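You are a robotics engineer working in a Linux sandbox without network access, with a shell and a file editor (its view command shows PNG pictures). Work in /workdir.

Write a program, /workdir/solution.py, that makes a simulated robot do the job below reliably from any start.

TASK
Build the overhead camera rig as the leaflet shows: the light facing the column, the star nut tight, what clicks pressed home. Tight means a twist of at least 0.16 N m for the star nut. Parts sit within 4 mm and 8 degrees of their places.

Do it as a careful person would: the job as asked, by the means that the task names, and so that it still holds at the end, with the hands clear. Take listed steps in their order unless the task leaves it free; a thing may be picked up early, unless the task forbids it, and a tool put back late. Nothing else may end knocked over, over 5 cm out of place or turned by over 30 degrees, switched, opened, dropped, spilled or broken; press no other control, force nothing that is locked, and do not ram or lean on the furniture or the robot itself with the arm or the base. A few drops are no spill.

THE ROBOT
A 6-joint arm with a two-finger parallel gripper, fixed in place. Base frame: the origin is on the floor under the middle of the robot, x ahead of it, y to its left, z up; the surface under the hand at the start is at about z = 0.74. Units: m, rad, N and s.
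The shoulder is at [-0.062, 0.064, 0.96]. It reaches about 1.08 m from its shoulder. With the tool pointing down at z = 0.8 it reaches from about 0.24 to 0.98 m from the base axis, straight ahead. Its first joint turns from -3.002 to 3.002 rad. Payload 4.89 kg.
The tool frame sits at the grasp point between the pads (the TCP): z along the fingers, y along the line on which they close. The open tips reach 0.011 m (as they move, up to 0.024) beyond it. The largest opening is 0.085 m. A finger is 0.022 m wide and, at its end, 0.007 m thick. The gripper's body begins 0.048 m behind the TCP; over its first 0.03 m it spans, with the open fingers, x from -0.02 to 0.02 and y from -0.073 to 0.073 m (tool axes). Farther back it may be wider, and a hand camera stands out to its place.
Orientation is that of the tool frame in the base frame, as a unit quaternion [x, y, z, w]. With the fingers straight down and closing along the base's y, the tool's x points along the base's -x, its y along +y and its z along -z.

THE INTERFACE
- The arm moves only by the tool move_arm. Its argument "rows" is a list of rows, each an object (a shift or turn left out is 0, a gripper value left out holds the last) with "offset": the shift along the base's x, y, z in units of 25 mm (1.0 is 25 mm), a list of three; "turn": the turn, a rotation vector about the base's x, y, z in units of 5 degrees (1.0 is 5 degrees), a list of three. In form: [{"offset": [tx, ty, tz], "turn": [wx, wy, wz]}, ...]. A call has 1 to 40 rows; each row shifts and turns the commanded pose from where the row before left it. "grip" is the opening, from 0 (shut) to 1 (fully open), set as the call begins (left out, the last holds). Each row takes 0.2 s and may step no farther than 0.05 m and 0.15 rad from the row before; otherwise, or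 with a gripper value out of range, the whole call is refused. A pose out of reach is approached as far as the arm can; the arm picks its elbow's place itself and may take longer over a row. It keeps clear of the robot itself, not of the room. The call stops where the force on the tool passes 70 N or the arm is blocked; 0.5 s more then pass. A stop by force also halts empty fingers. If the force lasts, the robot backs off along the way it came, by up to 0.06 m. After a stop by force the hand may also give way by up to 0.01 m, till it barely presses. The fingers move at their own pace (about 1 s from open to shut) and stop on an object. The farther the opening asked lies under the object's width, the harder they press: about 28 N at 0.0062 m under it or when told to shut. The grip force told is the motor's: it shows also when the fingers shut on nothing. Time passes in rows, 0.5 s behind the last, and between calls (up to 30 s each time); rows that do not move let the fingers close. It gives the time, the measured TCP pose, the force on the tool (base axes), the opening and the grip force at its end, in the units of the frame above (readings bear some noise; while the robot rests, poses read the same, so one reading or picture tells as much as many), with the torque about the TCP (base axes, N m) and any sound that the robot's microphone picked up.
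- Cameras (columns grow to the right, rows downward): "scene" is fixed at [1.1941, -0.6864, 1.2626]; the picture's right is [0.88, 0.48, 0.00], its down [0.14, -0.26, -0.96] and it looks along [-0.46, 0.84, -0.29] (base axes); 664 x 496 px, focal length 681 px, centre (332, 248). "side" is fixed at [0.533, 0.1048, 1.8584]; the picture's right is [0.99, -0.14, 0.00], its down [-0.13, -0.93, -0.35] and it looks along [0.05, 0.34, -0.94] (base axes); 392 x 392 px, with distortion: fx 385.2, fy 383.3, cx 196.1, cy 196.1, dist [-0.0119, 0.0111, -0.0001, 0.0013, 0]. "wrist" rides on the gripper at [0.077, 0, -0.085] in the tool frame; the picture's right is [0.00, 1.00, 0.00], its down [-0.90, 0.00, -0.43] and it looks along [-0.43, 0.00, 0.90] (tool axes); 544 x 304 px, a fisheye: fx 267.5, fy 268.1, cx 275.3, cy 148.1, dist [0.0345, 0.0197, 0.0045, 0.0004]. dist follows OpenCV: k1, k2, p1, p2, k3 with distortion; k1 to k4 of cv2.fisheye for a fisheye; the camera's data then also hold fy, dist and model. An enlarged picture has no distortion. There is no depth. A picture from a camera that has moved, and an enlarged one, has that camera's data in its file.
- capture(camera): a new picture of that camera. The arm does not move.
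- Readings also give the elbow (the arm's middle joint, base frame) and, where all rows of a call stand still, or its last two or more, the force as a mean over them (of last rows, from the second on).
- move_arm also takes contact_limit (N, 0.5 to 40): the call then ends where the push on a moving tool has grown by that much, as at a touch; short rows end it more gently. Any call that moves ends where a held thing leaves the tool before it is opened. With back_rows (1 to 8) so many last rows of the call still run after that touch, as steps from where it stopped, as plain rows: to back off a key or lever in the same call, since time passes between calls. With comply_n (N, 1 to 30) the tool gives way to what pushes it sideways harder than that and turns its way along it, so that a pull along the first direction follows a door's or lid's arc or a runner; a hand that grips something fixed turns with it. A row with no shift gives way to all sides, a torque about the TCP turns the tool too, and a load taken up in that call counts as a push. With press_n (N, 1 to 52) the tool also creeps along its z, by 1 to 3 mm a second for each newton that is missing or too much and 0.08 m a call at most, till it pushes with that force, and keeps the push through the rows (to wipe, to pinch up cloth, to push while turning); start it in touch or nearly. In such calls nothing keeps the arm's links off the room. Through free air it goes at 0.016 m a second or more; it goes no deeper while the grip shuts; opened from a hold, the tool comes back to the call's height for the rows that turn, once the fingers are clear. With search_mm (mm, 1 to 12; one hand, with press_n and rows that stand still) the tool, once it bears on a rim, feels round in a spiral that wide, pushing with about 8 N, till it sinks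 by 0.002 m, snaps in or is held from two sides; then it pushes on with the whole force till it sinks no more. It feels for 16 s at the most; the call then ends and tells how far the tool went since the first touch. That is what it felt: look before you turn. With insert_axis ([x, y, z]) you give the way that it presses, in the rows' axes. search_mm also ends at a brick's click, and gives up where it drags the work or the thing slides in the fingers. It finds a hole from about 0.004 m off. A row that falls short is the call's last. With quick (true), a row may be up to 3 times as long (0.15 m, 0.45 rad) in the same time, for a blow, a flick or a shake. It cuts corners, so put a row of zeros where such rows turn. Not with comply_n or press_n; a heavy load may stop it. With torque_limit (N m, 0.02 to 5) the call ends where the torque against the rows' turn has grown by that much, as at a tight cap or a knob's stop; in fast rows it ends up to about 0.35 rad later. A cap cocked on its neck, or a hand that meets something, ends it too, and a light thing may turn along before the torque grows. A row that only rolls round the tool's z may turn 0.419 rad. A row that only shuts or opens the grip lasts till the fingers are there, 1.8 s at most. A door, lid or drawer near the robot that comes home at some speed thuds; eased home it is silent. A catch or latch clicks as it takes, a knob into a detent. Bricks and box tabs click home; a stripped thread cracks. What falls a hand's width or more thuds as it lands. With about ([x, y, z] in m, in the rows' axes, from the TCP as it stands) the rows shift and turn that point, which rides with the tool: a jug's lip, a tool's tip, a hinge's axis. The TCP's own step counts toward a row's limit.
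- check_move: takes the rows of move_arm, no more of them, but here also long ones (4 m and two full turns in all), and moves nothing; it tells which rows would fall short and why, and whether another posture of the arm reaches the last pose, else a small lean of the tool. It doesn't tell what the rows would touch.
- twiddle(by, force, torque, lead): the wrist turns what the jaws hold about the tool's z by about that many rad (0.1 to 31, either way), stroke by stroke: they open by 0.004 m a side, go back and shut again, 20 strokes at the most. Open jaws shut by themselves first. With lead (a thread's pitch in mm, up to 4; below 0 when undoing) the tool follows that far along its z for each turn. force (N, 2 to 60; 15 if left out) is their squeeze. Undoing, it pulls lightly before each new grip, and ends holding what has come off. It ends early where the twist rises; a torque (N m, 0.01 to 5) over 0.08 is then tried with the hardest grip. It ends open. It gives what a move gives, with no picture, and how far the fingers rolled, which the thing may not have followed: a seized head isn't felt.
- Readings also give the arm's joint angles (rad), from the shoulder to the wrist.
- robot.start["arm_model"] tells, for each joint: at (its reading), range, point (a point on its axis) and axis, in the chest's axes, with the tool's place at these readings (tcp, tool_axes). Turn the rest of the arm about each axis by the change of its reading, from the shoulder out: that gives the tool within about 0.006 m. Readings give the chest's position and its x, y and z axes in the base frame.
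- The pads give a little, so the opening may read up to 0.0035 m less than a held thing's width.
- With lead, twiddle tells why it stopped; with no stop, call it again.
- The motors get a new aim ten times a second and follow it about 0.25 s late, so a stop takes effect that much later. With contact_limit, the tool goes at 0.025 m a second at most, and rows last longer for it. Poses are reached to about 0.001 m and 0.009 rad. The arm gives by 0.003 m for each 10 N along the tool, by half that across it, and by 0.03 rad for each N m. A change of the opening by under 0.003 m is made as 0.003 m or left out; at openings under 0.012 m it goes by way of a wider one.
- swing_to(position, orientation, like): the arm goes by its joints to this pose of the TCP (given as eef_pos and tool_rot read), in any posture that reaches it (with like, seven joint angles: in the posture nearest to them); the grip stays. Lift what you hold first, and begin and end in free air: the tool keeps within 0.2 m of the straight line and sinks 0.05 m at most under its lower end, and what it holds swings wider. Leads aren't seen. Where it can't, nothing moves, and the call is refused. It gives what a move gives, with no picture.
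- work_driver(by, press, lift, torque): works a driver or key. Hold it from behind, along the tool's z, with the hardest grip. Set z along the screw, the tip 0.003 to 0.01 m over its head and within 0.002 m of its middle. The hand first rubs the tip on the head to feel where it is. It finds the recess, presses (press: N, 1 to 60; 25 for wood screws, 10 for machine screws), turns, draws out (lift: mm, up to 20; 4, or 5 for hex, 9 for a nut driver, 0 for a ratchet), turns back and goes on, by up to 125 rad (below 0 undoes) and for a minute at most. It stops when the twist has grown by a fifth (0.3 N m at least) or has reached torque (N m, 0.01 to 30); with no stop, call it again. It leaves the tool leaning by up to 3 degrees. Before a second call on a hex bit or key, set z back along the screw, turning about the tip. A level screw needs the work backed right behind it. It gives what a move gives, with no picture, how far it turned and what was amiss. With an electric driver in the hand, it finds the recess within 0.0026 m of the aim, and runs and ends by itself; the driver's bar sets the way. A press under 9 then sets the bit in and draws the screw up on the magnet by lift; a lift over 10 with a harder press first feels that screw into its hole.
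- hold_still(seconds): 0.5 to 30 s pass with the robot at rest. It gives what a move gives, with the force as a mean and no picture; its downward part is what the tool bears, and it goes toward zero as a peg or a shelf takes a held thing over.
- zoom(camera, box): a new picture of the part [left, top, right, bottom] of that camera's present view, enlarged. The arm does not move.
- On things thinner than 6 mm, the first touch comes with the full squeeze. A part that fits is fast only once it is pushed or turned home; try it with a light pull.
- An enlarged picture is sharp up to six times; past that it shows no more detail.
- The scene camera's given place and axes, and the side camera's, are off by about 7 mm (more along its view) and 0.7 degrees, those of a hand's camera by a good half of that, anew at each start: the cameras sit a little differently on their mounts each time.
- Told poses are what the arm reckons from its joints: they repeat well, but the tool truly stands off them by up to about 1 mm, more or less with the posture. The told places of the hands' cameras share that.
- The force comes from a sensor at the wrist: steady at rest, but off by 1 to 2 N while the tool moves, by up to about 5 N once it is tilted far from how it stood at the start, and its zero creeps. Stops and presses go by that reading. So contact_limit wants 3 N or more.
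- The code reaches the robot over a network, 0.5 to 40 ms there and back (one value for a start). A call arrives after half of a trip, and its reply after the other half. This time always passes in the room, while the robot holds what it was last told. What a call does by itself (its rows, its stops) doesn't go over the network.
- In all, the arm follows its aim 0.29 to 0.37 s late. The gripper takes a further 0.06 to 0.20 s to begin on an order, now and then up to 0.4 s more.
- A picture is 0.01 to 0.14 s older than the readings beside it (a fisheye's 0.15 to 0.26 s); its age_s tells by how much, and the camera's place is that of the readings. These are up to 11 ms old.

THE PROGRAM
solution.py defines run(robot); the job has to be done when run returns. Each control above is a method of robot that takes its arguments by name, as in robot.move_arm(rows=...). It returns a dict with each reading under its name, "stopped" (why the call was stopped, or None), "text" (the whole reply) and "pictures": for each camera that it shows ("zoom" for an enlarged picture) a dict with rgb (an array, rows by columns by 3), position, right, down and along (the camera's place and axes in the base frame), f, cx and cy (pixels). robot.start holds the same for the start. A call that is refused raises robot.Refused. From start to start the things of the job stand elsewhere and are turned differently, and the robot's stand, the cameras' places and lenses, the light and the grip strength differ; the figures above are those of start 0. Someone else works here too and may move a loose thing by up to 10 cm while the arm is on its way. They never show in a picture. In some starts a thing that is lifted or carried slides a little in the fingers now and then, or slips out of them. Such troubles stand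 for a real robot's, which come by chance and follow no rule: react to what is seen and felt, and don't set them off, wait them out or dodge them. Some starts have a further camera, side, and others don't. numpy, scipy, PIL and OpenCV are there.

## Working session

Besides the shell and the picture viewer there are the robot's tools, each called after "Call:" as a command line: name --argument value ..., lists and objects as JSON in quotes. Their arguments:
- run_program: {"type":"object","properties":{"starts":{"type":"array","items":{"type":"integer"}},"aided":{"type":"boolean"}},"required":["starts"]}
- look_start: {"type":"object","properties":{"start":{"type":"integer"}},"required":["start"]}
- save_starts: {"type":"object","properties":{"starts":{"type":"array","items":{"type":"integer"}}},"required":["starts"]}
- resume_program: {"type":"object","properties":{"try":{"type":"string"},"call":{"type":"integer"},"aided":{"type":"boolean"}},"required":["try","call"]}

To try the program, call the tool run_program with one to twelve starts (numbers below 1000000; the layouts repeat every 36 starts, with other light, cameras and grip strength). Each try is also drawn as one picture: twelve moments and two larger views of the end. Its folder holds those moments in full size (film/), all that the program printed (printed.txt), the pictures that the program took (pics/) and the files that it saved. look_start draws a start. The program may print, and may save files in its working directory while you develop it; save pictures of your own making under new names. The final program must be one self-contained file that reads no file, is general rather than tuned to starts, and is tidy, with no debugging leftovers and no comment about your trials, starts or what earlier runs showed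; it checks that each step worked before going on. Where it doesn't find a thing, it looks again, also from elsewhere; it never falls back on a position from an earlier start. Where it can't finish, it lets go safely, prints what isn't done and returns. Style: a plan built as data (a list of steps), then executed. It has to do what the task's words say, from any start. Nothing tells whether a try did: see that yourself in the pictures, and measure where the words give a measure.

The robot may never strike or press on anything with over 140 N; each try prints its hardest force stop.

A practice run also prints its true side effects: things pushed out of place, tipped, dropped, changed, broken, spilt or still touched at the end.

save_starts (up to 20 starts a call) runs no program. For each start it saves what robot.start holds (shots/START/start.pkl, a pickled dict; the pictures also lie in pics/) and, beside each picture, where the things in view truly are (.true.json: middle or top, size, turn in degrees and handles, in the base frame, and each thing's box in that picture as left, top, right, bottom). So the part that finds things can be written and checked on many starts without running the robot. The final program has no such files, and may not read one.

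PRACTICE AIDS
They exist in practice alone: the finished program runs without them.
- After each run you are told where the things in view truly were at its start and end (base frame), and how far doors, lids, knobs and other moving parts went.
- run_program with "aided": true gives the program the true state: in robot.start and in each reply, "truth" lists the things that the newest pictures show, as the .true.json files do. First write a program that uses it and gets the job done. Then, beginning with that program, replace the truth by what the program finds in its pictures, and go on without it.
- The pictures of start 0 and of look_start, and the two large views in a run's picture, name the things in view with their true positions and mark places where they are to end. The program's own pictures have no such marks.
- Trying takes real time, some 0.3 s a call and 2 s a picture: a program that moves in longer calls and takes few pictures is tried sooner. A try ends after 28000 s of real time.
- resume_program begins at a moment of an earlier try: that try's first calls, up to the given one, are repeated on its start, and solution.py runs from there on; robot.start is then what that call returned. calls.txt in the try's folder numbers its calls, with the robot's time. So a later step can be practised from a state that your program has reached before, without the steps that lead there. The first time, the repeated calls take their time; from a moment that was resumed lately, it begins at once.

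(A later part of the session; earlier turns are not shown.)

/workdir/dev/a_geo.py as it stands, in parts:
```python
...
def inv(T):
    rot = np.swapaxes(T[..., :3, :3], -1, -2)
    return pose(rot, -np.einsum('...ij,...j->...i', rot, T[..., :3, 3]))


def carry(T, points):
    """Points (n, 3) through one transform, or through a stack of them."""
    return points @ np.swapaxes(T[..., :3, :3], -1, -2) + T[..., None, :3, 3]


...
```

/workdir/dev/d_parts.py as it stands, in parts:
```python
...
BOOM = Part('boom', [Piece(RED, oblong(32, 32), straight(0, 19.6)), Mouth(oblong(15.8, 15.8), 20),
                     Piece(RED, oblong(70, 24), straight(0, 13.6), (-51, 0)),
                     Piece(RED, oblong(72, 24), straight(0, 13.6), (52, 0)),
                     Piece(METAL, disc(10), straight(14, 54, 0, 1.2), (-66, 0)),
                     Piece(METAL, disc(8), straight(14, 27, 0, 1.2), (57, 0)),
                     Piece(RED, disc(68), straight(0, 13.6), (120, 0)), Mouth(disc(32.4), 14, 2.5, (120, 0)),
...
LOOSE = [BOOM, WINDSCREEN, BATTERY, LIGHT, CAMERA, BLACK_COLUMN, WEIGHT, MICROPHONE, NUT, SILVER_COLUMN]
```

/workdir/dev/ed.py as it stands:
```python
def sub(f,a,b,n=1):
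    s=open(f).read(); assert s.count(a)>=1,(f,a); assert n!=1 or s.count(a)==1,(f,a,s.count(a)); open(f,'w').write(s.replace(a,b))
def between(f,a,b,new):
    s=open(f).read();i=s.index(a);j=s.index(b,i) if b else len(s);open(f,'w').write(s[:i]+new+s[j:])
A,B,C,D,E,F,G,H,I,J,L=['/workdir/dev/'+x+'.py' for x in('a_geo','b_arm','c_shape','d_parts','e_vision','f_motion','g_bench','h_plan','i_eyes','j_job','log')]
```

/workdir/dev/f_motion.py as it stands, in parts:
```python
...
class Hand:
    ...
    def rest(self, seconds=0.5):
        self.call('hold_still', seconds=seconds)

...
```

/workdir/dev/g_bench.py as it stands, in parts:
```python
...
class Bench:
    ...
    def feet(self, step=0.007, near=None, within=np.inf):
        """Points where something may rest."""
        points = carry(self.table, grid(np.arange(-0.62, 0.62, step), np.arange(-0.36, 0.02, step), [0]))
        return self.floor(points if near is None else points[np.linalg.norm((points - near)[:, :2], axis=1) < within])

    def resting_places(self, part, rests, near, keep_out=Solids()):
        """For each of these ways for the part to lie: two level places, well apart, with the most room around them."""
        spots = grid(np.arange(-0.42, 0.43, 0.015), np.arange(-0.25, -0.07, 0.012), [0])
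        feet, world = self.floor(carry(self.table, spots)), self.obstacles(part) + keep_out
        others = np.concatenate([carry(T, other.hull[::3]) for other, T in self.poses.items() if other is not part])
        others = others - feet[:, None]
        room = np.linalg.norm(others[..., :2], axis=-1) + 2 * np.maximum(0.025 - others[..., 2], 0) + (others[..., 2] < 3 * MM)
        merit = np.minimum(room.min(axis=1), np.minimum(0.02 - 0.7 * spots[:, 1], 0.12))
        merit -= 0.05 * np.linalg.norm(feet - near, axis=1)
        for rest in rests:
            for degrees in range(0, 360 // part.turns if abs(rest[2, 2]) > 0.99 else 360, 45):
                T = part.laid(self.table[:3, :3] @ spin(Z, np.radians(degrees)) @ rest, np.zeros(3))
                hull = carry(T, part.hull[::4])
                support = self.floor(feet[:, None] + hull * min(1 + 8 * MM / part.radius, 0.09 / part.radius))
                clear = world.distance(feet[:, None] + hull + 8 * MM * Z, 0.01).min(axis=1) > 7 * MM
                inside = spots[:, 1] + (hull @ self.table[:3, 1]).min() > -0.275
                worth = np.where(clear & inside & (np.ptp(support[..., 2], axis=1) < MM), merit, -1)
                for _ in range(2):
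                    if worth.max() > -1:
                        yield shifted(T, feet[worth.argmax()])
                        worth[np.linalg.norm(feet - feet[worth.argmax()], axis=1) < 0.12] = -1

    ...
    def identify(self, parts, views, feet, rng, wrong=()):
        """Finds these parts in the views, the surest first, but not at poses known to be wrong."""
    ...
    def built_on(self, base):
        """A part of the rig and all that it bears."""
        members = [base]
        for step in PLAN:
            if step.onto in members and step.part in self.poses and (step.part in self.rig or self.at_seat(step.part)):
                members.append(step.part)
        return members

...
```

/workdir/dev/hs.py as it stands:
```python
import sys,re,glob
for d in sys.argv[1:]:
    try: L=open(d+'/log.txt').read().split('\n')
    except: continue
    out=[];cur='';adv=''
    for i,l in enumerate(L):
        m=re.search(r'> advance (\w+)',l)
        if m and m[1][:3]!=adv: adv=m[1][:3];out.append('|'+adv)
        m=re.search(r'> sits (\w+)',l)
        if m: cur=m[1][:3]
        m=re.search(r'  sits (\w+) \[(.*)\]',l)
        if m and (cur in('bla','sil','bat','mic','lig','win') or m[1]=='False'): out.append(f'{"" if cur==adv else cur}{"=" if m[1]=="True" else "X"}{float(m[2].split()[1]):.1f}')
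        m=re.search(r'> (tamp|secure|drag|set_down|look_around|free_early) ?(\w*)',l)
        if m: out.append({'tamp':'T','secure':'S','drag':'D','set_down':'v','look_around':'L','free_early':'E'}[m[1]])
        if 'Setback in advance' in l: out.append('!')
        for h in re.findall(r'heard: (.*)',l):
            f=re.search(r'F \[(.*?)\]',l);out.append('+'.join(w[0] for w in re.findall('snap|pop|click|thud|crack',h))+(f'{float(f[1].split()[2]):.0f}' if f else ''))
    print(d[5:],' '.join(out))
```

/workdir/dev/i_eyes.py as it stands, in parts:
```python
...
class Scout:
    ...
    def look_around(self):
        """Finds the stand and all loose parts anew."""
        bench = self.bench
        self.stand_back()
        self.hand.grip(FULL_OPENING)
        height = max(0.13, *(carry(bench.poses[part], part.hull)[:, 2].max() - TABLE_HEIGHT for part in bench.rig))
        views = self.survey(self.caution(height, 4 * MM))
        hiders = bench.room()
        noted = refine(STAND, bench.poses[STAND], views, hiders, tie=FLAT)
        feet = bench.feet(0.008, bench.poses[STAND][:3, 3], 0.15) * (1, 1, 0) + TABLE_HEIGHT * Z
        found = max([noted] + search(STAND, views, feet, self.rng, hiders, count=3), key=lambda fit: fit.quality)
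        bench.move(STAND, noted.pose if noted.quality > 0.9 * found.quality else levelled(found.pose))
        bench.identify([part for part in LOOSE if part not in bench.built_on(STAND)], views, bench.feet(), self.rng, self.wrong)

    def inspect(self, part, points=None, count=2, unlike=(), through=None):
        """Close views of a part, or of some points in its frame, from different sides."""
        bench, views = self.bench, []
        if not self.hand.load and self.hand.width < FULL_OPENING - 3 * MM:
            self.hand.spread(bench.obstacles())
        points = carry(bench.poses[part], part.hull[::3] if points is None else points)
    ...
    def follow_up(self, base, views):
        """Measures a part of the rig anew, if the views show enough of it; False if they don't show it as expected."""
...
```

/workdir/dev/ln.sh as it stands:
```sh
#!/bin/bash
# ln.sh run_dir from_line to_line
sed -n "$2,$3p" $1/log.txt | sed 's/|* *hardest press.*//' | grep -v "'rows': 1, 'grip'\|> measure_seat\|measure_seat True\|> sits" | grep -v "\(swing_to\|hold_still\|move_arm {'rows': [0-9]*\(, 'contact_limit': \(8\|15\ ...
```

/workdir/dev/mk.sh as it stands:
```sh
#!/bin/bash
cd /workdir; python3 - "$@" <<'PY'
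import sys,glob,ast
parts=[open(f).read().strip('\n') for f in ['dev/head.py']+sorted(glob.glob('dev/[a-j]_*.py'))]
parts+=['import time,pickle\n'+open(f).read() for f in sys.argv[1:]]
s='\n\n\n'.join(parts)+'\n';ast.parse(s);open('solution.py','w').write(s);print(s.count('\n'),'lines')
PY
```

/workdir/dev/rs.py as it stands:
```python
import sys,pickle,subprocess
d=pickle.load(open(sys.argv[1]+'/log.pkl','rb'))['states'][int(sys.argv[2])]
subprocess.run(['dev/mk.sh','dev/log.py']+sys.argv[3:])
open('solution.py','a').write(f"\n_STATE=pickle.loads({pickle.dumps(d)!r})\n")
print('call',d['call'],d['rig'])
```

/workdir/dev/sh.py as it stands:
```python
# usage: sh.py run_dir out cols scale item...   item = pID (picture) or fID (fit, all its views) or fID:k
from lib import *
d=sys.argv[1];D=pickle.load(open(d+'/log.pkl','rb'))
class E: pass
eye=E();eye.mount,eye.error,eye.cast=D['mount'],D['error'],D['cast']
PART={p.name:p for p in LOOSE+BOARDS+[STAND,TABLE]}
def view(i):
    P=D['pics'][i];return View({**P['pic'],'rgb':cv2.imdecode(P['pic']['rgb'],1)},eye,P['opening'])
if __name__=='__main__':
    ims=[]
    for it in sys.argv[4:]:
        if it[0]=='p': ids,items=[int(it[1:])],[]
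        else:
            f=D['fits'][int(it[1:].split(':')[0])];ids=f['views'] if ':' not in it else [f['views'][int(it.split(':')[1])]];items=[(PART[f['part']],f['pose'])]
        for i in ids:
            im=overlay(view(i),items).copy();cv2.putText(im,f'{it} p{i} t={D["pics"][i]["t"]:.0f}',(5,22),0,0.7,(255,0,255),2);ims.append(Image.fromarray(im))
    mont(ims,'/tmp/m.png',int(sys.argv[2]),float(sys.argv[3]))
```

View /tmp/m.png

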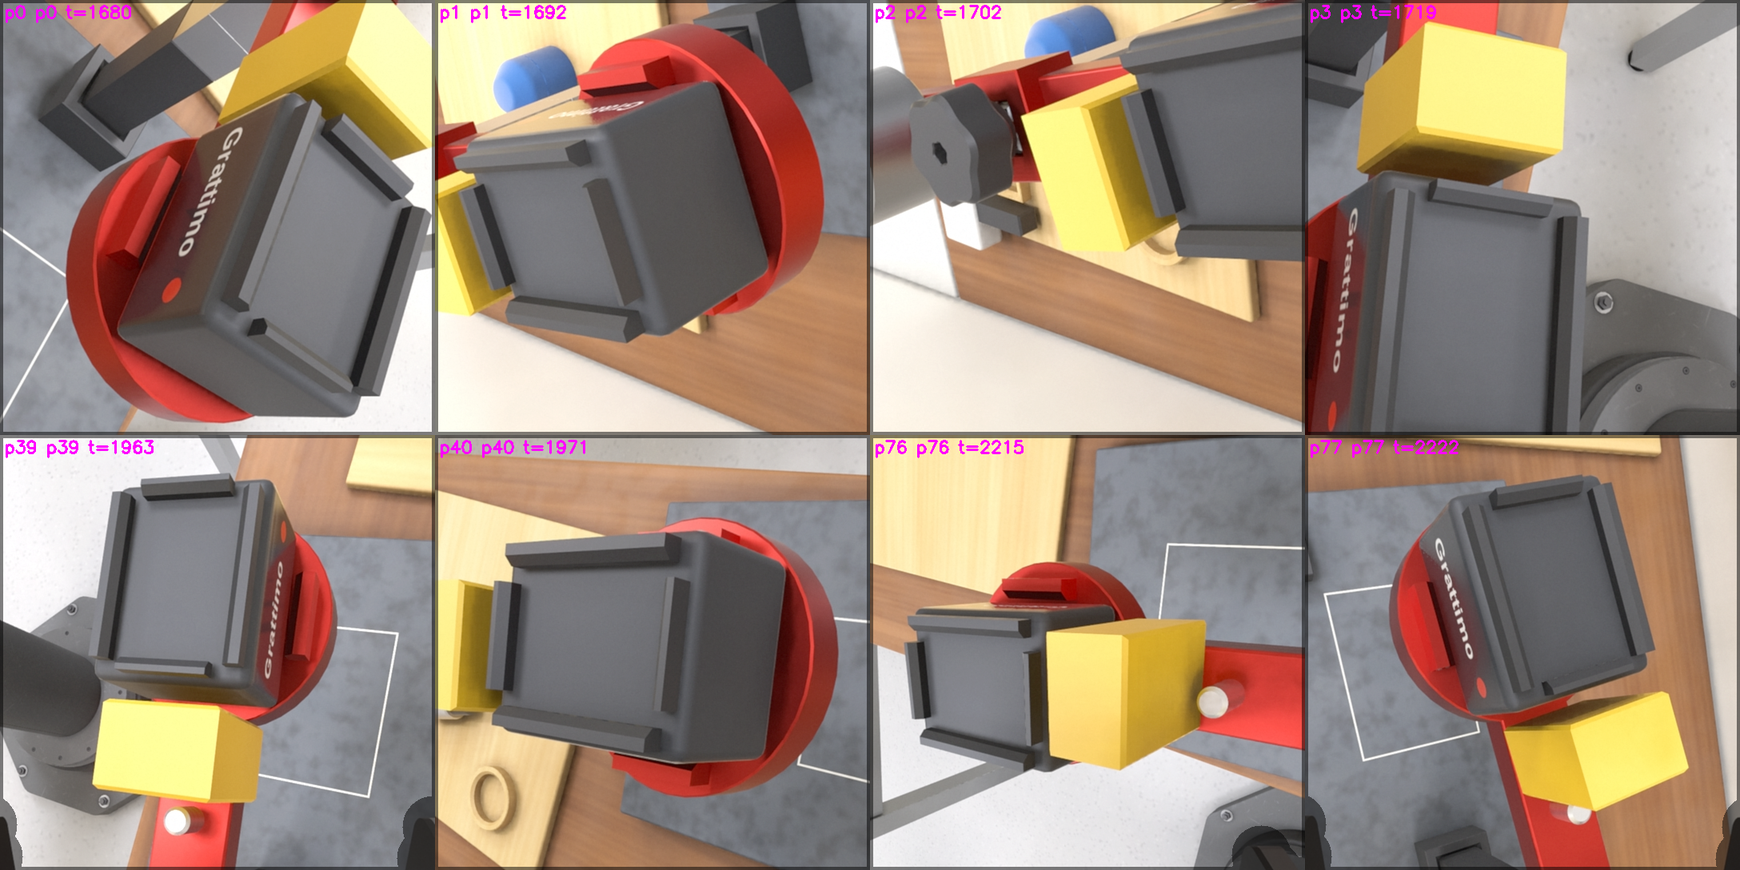

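```bash
cd /workdir/dev; python3 - <<'E'
from ed import *
sub(G,'''    def resting_places(''','''    def perches(self):
        """Points on top of the boom and what it bears, where something that fell may have come to rest."""
        return np.concatenate([carry(self.poses[part], part.skin[part.normals[:, 2] > 0.9]) for part in self.built_on(BOOM)])

    def resting_places(''')
sub(I,'''        """Finds the stand and all loose parts anew."""''','''        """Finds the stand and all loose parts anew; looks for those that are not on the table on top of the rig."""''')
sub(I,'''views, bench.feet(), self.rng, self.wrong)
''','''views, bench.feet(), self.rng, self.wrong)
        lost = [part for part in LOOSE if part not in bench.poses]
        if lost and BOOM in bench.rig:
            views = self.inspect(BOOM, carry(inv(bench.poses[BOOM]), bench.perches()[::3]), 3)
            self.follow_up(BOOM, views)
            bench.identify(lost, views, bench.perches(), self.rng, self.wrong)
''')
E
cd ..; python3 dev/rs.py runs/041_start44 1
```

```text
2497 lines
call 1007 ['stand', 'black column', 'silver column', 'boom', 'star nut', 'counterweight', 'camera']
```

Call:
resume_program --try "runs/041_start44" --call 1007

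```text
start 44: the program ran to its end; ended at 3234 s after 620 calls; force stops 0; side effects: none; picture: runs/042_start44/film.png
truly, at the start (base frame, m): slate stand middle [0.431, 0.426, 0.762], turned 140.0 degrees; red boom middle [0.236, 0.645, 0.775], turned -46.0 degrees; counterweight middle [0.217, 0.818, 0.759], turned -45.0 degrees; small camera middle [0.748, 0.338, 0.779], turned 104.0 degrees; black column middle [0.318, 0.791, 0.806], turned -46.0 degrees; silver column middle [0.387, 0.719, 0.798], turned -46.0 degrees; star nut middle [0.47, 0.587, 0.75], turned 85.0 degrees; battery pack middle [0.62, 0.449, 0.751], turned -58.0 degrees; microphone middle [0.701, 0.269, 0.759], turned 68.0 degrees; foam windscreen middle [0.647, 0.257, 0.768], turned -51.0 degrees; video light middle [0.815, 0.248, 0.758], turned 75.0 degrees; leaflet middle [0.593, 0.573, 1.05], turned -45.0 degrees; column board middle [0.295, 0.7, 0.748], turned -46.0 degrees
truly, at the end (base frame, m): slate stand middle [0.39, 0.424, 0.762], turned 134.0 degrees; red boom middle [0.432, 0.379, 0.945], turned 138.0 degrees; counterweight middle [0.504, 0.313, 0.948], turned -41.0 degrees; small camera middle [0.368, 0.437, 0.937], turned 139.0 degrees; black column middle [0.457, 0.356, 0.816], turned -134.0 degrees; silver column middle [0.457, 0.356, 0.904], turned -134.0 degrees; star nut middle [0.457, 0.357, 0.949], turned 83.0 degrees; battery pack middle [0.367, 0.438, 0.975], turned -41.0 degrees; microphone middle [0.414, 0.395, 0.961], turned -112.0 degrees; foam windscreen middle [0.528, 0.505, 0.76], turned -102.0 degrees; video light middle [0.815, 0.248, 0.758], turned 82.0 degrees; leaflet middle [0.593, 0.573, 1.05], turned -45.0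 degrees; column board middle [0.295, 0.7, 0.748], turned -46.0 degrees
setback: the windscreen does not sit
setback: there is no way to take the windscreen
setback: there is no way to take the windscreen
setback: there is no way to take the windscreen
setback: there is no way to take the windscreen
setback: there is no way to take the windscreen
setback: there is no free way
setback: there is no way to take the windscreen
setback: there is no way to take the windscreen
setback: there is no free way
setback: there is no way to take the windscreen
not done: windscreen, light
cpu 254
```

```bash
cd /workdir; python3 dev/hs.py runs/042_start44; grep -n "= state\|Setback in advance" runs/042_start44/log.txt | head -40; W=190 dev/ln.sh runs/042_start44 1 400 | grep -v "fit [0-9]* \(micro\|light\)" | sed -n '/> advance windscreen/,$p' | head -130
```

```text
042_start44 |bat L v p14 s18 s1 =0.9 |mic s18 =1.4 |win t-1 T X-0.2 ! L L D ! D ! L D ! D ! D ! L ! D ! D ! L ! D !
1:1950.0 = state 0 call 1008
46:2079.2 = state 1 call 1075
96:2172.1 = state 2 call 1126
142:2263.5 = state 3 call 1175
211:2386.7 ! Setback in advance the windscreen does not sit
212:2386.7 = state 4 call 1258
260:2595.5 = state 5 call 1354
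273:2631.5 ! Setback in advance there is no way to take the windscreen
274:2631.5 = state 6 call 1372
287:2668.3 ! Setback in advance there is no way to take the windscreen
288:2668.3 = state 7 call 1387
296:2713.1 = state 8 call 1411
309:2745.8 ! Setback in advance there is no way to take the windscreen
310:2745.8 = state 9 call 1424
323:2790.9 ! Setback in advance there is no way to take the windscreen
324:2790.9 = state 10 call 1440
337:2823.2 ! Setback in advance there is no way to take the windscreen
338:2823.2 = state 11 call 1455
346:2874.4 = state 12 call 1480
360:2923.7 ! Setback in advance there is no free way
361:2923.7 = state 13 call 1497
375:2952.3 ! Setback in advance there is no way to take the windscreen
376:2952.3 = state 14 call 1511
389:3000.1 ! Setback in advance there is no way to take the windscreen
390:3000.1 = state 15 call 1528
398:3048.1 = state 16 call 1552
425:3147.4 = state 17 call 1591
439:3185.0 ! Setback in advance there is no free way
440:3185.0 = state 18 call 1609
455:3220.2 ! Setback in advance there is no way to take the windscreen
2263.5 > advance windscreen #1175
2274 follow boom True [0.08 -0.42 -0.08]
2274 follow microphone True [-1.01 0.31 -0.42]
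2274 > locate windscreen #1181
2287 fit 34 windscreen [37,38] q=0.55 n=280 moved [0.82 -0.54 1.09] [-2.83 -1.64 5.62] at [647.79 257.24 767.44] tilt 0.2
2287 fit 35 windscreen [37,38] q=0.50 n=278 moved [0.05 -0.08 0.1] [-0.07 0.05 -0.26] at [647.85 257.16 767.52] tilt 0.2
2287 transfer windscreen 0.41 w 0.036000000000000004 z [0 0 -1.] at [0 0 31.77] stop None
2287 > take windscreen #1188
2296 fit 36 windscreen [37,38,39] q=0.51 n=417 moved [-0.03 0.21 -0.05] [0.11 0.07 0.59] at [647.82 257.37 767.47] tilt 0.0
2296 fit 37 windscreen [39] q=0.47 n=138 moved [0.03 0.07 0.01] [0.42 -0.1 0.44] at [647.85 257.45 767.48] tilt 0.4
2322.9 fit 38 windscreen [40] q=0.36 n=83 moved [0 -0 -0.] [0 0 -0.] at [647.46 255.42 791.3] tilt 0.2
2322.9 load 0.8 N moved [-1.57 0.79 1.36] [-0 0.2 28.84]
2322.9 > line_up windscreen #1215
2334.2 fit 39 windscreen [41] q=0.40 n=83 moved [0 -0 -0.] [0 0 -0.] at [456.55 401.84 1021.32] tilt 2.1
2334.2 load 0.4 N moved [0.01 0.1 0.03] [-0.42 -0.21 -0.09]
2336.3 > lower windscreen #1223
2339 #1224 {10,cl: 4} [456.7 404 1020.3] F [-0.7 -0.3 1.1] w 0.0304 6.2 
2340.3 #1225 {9,cl: 4} [456.6 403.9 1019.1] F [0 -0.5 -0.7] w 0.0304 6 STOP4 
2341.3 fit 41 windscreen [42] q=0.37 n=80 moved [-0 -0 0.] [0 -0 0.] at [457.45 403.15 1006.08] tilt 6.1
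2341.3 load -0.1 N moved [1.22 0.03 -0.68] [0.49 -5.35 -0.07]
2342.7 #1228 {2,cl: 5} [456.5 404 1018.8] F [0.1 -0.3 1.1] w 0.0304 6.8 
2344 #1229 {8,cl: 5} [456.8 404.5 1017.] F [1.1 -0.2 -2.5] w 0.0304 5.9 STOP4 
2345 fit 42 windscreen [43] q=0.34 n=77 moved [0 -0 0.] [0 0 -0.] at [458.06 405.22 1006.38] tilt 16.1
2345 load 0.2 N moved [1.4 0.46 -1.81] [0.18 -10.2 0.06]
2348.2 #1233 {8,cl: 6} [456.5 405.2 1010.7] F [1.1 -0.4 -2.8] w 0.0304 5 stopped in row 5: the held thing left the tool 
2349.3 fit 43 windscreen [44] q=0.33 n=89 moved [-0 -0 0.] [0 -0 0.] at [458.19 408.66 1005.68] tilt 26.3
2349.3 load 0.8 N moved [2.6 -0.21 -5.11] [-0.31 -10.22 -0.02]
2351.1 #1236 {4,cl: 7} [456.4 405.7 1010.4] F [-0.3 0.8 2.5] w 0.0304 5.4 
2353.4 #1237 {8,cl: 7} [456.6 406.2 995.5] F [-1 1.9 4.8] w 0.0304 5.5 
2354.4 fit 44 windscreen [45] q=0.39 n=60 moved [-0 -0 0.] [0 -0 -0.] at [458.61 414.51 999.44] tilt 30.3
2354.4 load -5.5 N moved [4.97 -0.27 -10.59] [-0.32 -4.07 0.04]
2354.4 height 10.5 0 0
2358.3 > tamp windscreen #1241
2367 #1245 {15,cl: 4} [459.8 424.3 1037.7] F [-0.3 0.2 -1.] w 0 24 
2368.6 #1246 {4,press_n: 6.0} [459.9 424.3 1026.2] F [-0.3 -0.1 -1.5] w 0 24.8 
2370.1 #1247 {4,press_n: 10.0} [459.9 424.2 1009.1] F [0 -0.1 -1.3] w 0 24.7 
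2371.6 #1248 {4,press_n: 14.0} [460.1 424.1 985.6] F [0 0.3 -0.7] w 0 24.2 
2373.9 #1249 {8,press_n: 1.0} [460 424.1 979.6] F [0 -0.2 -0.8] w 0 24.1 
2386.7 follow boom True [-2.6 0.59 -0.65]
2386.7 follow microphone True [-0.82 -1.19 -1.75]
2386.7 fit 46 windscreen [46,47] q=0 n=339 moved [1.54 -1.71 -0.12] [0.45 -0.12 1.24] at [458.1 398.71 989.83] tilt 1.6
2386.7 sits False [2.21 -0.18 0.5 0.]
2386.7 ! Setback in advance the windscreen does not sit
2386.7 = state 4 call 1258
2386.7 > advance windscreen #1258
2399.4 follow boom True [1.59 -1.32 1.09]
2399.4 follow microphone True [-0.22 -0.13 1.21]
2399.4 > locate windscreen #1265
2407.5 fit 48 windscreen [50,51] q=0 n=337 moved [-0.32 -1.32 -4.62] [-3.76 9.12 2.54] at [457.65 397.37 986.43] tilt 8.8
2407.5 fit 49 windscreen [50,51] q=0.01 n=337 moved [-0.06 -0.29 0.22] [-1.77 0.52 0.29] at [457.4 389.49 976.34] tilt 31.4
2407.5 > look_around #1271
2443.5 fit 50 stand [52,53,54,55,56,57,58] q=0.60 n=948 moved [0.04 -0.12 0.1] [-0.1 0.02 -0.02] at [431.73 427.01 761.83] tilt 0.1
2443.5 > identify #1294
2443.5 fit 51 windscreen [52,53,54,55,56,57,58] q=0 n=172 moved [0.77 -0.26 1.01] [0.61 -2.36 -0.05] at [457.28 400.38 992.31] tilt 3.7
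2443.5 poses {stan: [432,427,762],colu: [295,700,748],came: [409,438,937],blac: [504,366,816],silv: [503,365,904],boom: [476,386,944],coun: [556,327,948],star: [503,365,949],batt: [408,438,9
2467.9 fit 53 boom [59,60,61] q=0.48 n=308 moved [-0 -0 0.] [0 0 0.] at [475.62 385.53 944.78] tilt 2.2
2467.9 follow boom True [-0.46 -0.79 0.39]
2467.9 > identify #1303
2467.9 fit 54 windscreen [59,60,61] q=0 n=508 moved [1.82 -0.7 2.69] [3.5 1.37 0.84] at [457.07 398.68 994.17] tilt 3.1
2467.9 poses {stan: [432,427,762],colu: [295,700,748],came: [408,437,936],blac: [504,366,816],silv: [503,365,904],boom: [476,386,945],coun: [555,326,950],star: [503,365,949],batt: [407,437,9
2467.9 > look_around #1303
2508.3 fit 55 stand [62,63,64,65,66,67,68] q=0.53 n=995 moved [0.31 0.09 0.02] [0.08 0.04 0.11] at [432.04 427.11 761.85] tilt 0.2
2508.3 > identify #1327
2508.3 fit 56 windscreen [62,63,64,65,66,67,68] q=0 n=190 moved [0.61 1.11 -0.76] [2.85 -1.51 0.44] at [456.39 400.31 990.68] tilt 4.4
2508.3 poses {stan: [432,427,762],colu: [295,700,748],came: [409,436,936],blac: [505,366,816],silv: [504,365,903],boom: [476,385,945],coun: [556,326,949],star: [503,365,949],batt: [407,437,9
2552.3 fit 58 windscreen [69,70] q=0.54 n=290 moved [0.35 -0.29 -2.07] [-0.88 0.05 5.73] at [529.03 505.01 759.82] tilt 0.3
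2552.3 fit 59 windscreen [69,70] q=0.49 n=289 moved [0.05 -0.08 0.1] [-0.01 0.04 -0.78] at [529.08 504.93 759.92] tilt 0.3
2552.3 transfer windscreen inf w 0.036000000000000004 z [0 0 -1.] at [0 0 39.77] stop None
2552.3 shift [-10.74 -218.43] -175 -> [-33.43 -245.22] 177 []
2552.3 > take stand #1335
2569.7 fit 60 stand [71] q=0.64 n=136 moved [-0.95 -0.96 0.29] [-0.25 0.14 -0.07] at [431.09 426.15 762.13] tilt 0.2
2569.7 fit 61 stand [71] q=0.64 n=136 moved [-0.01 -0.01 0.01] [-0.02 0.01 -0.01] at [431.08 426.14 762.14] tilt 0.2
2581.2 #1345 {24,cl: 35} [456.7 345.2 786.5] F [16.5 1 0.6] w 0.0368 29.4 
2585.1 > measure_stand #1347
2595.5 fit 62 stand [72,73] q=0.68 n=364 moved [2.72 2.66 0.22] [-0.06 0.06 0.23] at [404.98 426.28 762.22] tilt 0.1
2595.5 fit 63 stand [72,73] q=0.68 n=362 moved [0.11 0.16 0.22] [-0.07 0.06 0.] at [404.98 426.28 762.22] tilt 0.1
2595.5 fit 64 stand [72,73] q=0.42 n=348 moved [-2.19 -2.85 -0.23] [0.02 0.08 1.84] at [396.69 436.28 761.77] tilt 0.1
2595.5 = state 5 call 1354
2595.5 > advance windscreen #1354
2608.2 follow boom True [0.53 -0.03 -0.72]
2608.2 follow microphone True [1.48 -0.01 -0.27]
2608.2 > locate windscreen #1361
2631.5 fit 66 windscreen [76,77] q=0.60 n=294 moved [0.2 0.49 -0.45] [-1.28 -1.18 1.39] at [529.28 505.42 759.46] tilt 1.8
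2631.5 fit 67 windscreen [76,77] q=0.55 n=292 moved [-0.02 -0.02 -0.07] [-0.13 -0.14 0.35] at [529.25 505.4 759.39] tilt 2.0
2631.5 transfer windscreen inf w 0.036000000000000004 z [0 0 -1.] at [0 0 39.77] stop None
2631.5 > clear_for windscreen #1372
2631.5 > drag windscreen #1372
2631.5 ! Setback in advance there is no way to take the windscreen
2631.5 = state 6 call 1372
2631.5 > advance windscreen #1372
2655.5 follow boom True [-0.58 0.34 -0.75]
2655.5 follow microphone True [-0.91 -0.19 -0.69]
2655.5 > locate windscreen #1380
2668.3 fit 69 windscreen [80,81] q=0.50 n=290 moved [-0.44 0.06 -0.27] [1.21 1.42 -0.34] at [528.81 505.46 759.12] tilt 0.2
2668.3 fit 70 windscreen [80,81] q=0.46 n=290 moved [-0.02 0.1 0.16] [-0 0.03 -0.2] at [528.77 505.58 759.3] tilt 0.1
2668.3 transfer windscreen inf w 0.036000000000000004 z [0 0 -1.] at [0 0 39.77] stop None
2668.3 > clear_for windscreen #1387
2668.3 > drag windscreen #1387
2668.3 ! Setback in advance there is no way to take the windscreen
2668.3 = state 7 call 1387
2668.3 > look_around #1387
2713.1 fit 71 stand [82,83,84,85,86,87,88] q=0.56 n=1073 moved [-0.05 -0.29 -0.26] [0.05 -0.07 -0.16] at [404.93 426 761.97] tilt 0.0
2713.1 > identify #1411
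2713.1 fit 72 windscreen [82,83,84,85,86,87,88] q=0 n=238 moved [-3.59 -1.68 -0.49] [-1.02 -0.31 0.08] at [421.77 393.89 990.24] tilt 2.6
2713.1 poses {colu: [295,700,748],came: [383,440,935],blac: [468,355,817],silv: [467,355,904],boom: [443,379,944],coun: [513,309,948],star: [467,355,950],batt: [383,441,974],micr: [426,395,9
2713.1 = state 8 call 1411
2713.1 > advance windscreen #1411
2732.9 follow boom True [0.6 -0.47 0.36]
2732.9 follow microphone True [0.54 0.31 0.97]
2732.9 > locate windscreen #1417
2745.8 fit 75 windscreen [91,92] q=0.51 n=289 moved [0.03 -0.46 -2.12] [-1.12 0.43 2.61] at [528.86 505.51 758.93] tilt 0.2
2745.8 fit 76 windscreen [91,92] q=0.47 n=291 moved [-0.06 0.12 0.2] [-0.03 0.06 -1.84] at [528.8 505.61 759.1] tilt 0.2
2745.8 transfer windscreen inf w 0.036000000000000004 z [0 0 -1.] at [0 0 39.77] stop None
2745.8 > clear_for windscreen #1424
2745.8 > drag windscreen #1424
2745.8 ! Setback in advance there is no way to take the windscreen
2745.8 = state 9 call 1424
2745.8 > advance windscreen #1424
2763.8 follow boom True [0.66 0.75 0.36]
2763.8 follow microphone True [1 0.43 -0.3]
2763.8 > locate windscreen #1431
2790.9 fit 78 windscreen [95,96] q=0.56 n=284 moved [-0.13 -0.72 0.46] [0.3 -0.31 2.68] at [528.67 504.88 759.57] tilt 0.4
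2790.9 fit 79 windscreen [95,96] q=0.53 n=283 moved [-0.05 -0.07 0.15] [0.03 0.1 -0.88] at [528.62 504.82 759.7] tilt 0.3
2790.9 transfer windscreen inf w 0.036000000000000004 z [0 0 -1.] at [0 0 39.77] stop None
2790.9 > clear_for windscreen #1440
2790.9 > drag windscreen #1440
2790.9 ! Setback in advance there is no way to take the windscreen
2790.9 = state 10 call 1440
2790.9 > advance windscreen #1440
2812.4 follow boom True [-0.16 0.06 0.05]
```

```bash
cd /workdir; python3 dev/sh.py runs/042_start44 4 0.9 p35 p36 f39 p41 p42 p43 p76 p77; sed -n '/> advance windscreen/,/> lower/p' runs/042_start44/log.txt | head -50 | grep "fit\|follow\|#12[012]" | cut -c1-200
```

```text
2274.0    follow boom True [ 0.08 -0.42 -0.08]
2274.0   fit 33 microphone [35, 36] q=0.50 n=259 moved [-0.  0.  0.] [-0.  0. -0.] at [457.56 400.18 961.52] tilt 1.7
2274.0    follow microphone True [-1.01  0.31 -0.42]
2287.0   fit 34 windscreen [37, 38] q=0.55 n=280 moved [ 0.82 -0.54  1.09] [-2.83 -1.64  5.62] at [647.79 257.24 767.44] tilt 0.2
2287.0   fit 35 windscreen [37, 38] q=0.50 n=278 moved [ 0.05 -0.08  0.1 ] [-0.07  0.05 -0.26] at [647.85 257.16 767.52] tilt 0.2
2296.0   fit 36 windscreen [37, 38, 39] q=0.51 n=417 moved [-0.03  0.21 -0.05] [0.11 0.07 0.59] at [647.82 257.37 767.47] tilt 0.0
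2296.0   fit 37 windscreen [39] q=0.47 n=138 moved [0.03 0.07 0.01] [ 0.42 -0.1   0.44] at [647.85 257.45 767.48] tilt 0.4
2308.4    #1202 move_arm {'rows': 1, 'grip': 0.494} [648.1 257.5 779.6] F [ 0.   0.1 -1. ] M [0.0, 0.03, 0.0] w 0.042 0.0  
2310.1    #1203 move_arm {'rows': 1, 'grip': 0.365} [648.1 257.5 779.7] F [ 0.  -0.2 -0.7] M [0.05, 0.03, 0.01] w 0.0344 1.1 stopped in row 1: the held thing left the tool 
2316.6    #1209 move_arm {'rows': 1, 'grip': 0.494} [648.  257.4 779.9] F [-0.1  0.  -0.8] M [0.01, 0.02, 0.0] w 0.042 0.0  
2317.9    #1210 move_arm {'rows': 1, 'grip': 0.365} [648.  257.4 780. ] F [ 0.2 -0.2 -0.9] M [0.03, 0.04, 0.01] w 0.0304 5.6  
2321.9    #1213 move_arm {'rows': 6, 'contact_limit': 15} [647.6 257.2 805.2] F [ 0.   0.1 -1.8] M [-0.01, 0.02, -0.01] w 0.0304 5.8  
2322.9   fit 38 windscreen [40] q=0.36 n=83 moved [ 0. -0. -0.] [ 0.  0. -0.] at [647.46 255.42 791.3 ] tilt 0.2
2322.9 > line_up windscreen #1215
2333.2    #1219 move_arm {'rows': 2, 'contact_limit': 8} [ 455.9  403.7 1035.5] F [ 0.6  0.  -1. ] M [0.0, 0.11, 0.01] w 0.0304 5.7  
2334.2   fit 39 windscreen [41] q=0.40 n=83 moved [ 0. -0. -0.] [ 0.  0. -0.] at [ 456.55  401.84 1021.32] tilt 2.1
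2334.2   fit 40 microphone [41] q=0.46 n=81 moved [0.55 0.98 0.19] [ 0.06  0.06 -0.  ] at [458.11 401.16 961.71] tilt 1.6
2335.4    #1222 move_arm {'rows': 1} [ 455.8  403.8 1029. ] F [ 0.1 -0.1 -1.3] M [0.02, 0.04, 0.01] w 0.0304 6.3  
2336.3    #1223 move_arm {'rows': 1} [ 456.8  403.7 1027.9] F [-0.5 -0.4 -1.3] M [0.06, -0.05, 0.01] w 0.0304 5.9  
2336.3 > lower windscreen #1223
2399.4    follow boom True [ 1.59 -1.32  1.09]
2399.4   fit 47 microphone [48, 49] q=0.50 n=127 moved [-0.  0. -0.] [-0. -0.  0.] at [457.06 399.84 961.17] tilt 1.6
2399.4    follow microphone True [-0.22 -0.13  1.21]
2407.5   fit 48 windscreen [50, 51] q=0.00 n=337 moved [-0.32 -1.32 -4.62] [-3.76  9.12  2.54] at [457.65 397.37 986.43] tilt 8.8
2407.5   fit 49 windscreen [50, 51] q=0.01 n=337 moved [-0.06 -0.29  0.22] [-1.77  0.52  0.29] at [457.4  389.49 976.34] tilt 31.4
2443.5   fit 50 stand [52, 53, 54, 55, 56, 57, 58] q=0.60 n=948 moved [ 0.04 -0.12  0.1 ] [-0.1   0.02 -0.02] at [431.73 427.01 761.83] tilt 0.1
2443.5   fit 51 windscreen [52, 53, 54, 55, 56, 57, 58] q=0.00 n=172 moved [ 0.77 -0.26  1.01] [ 0.61 -2.36 -0.05] at [457.28 400.38 992.31] tilt 3.7
2443.5   fit 52 light [52, 53, 54, 55, 56, 57, 58] q=0.10 n=313 moved [-0.1   0.91  4.7 ] [-3.7   1.02  4.67] at [323.68 447.71 805.1 ] tilt 3.8
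2467.9   fit 53 boom [59, 60, 61] q=0.48 n=308 moved [-0. -0.  0.] [0. 0. 0.] at [475.62 385.53 944.78] tilt 2.2
2467.9    follow boom True [-0.46 -0.79  0.39]
```

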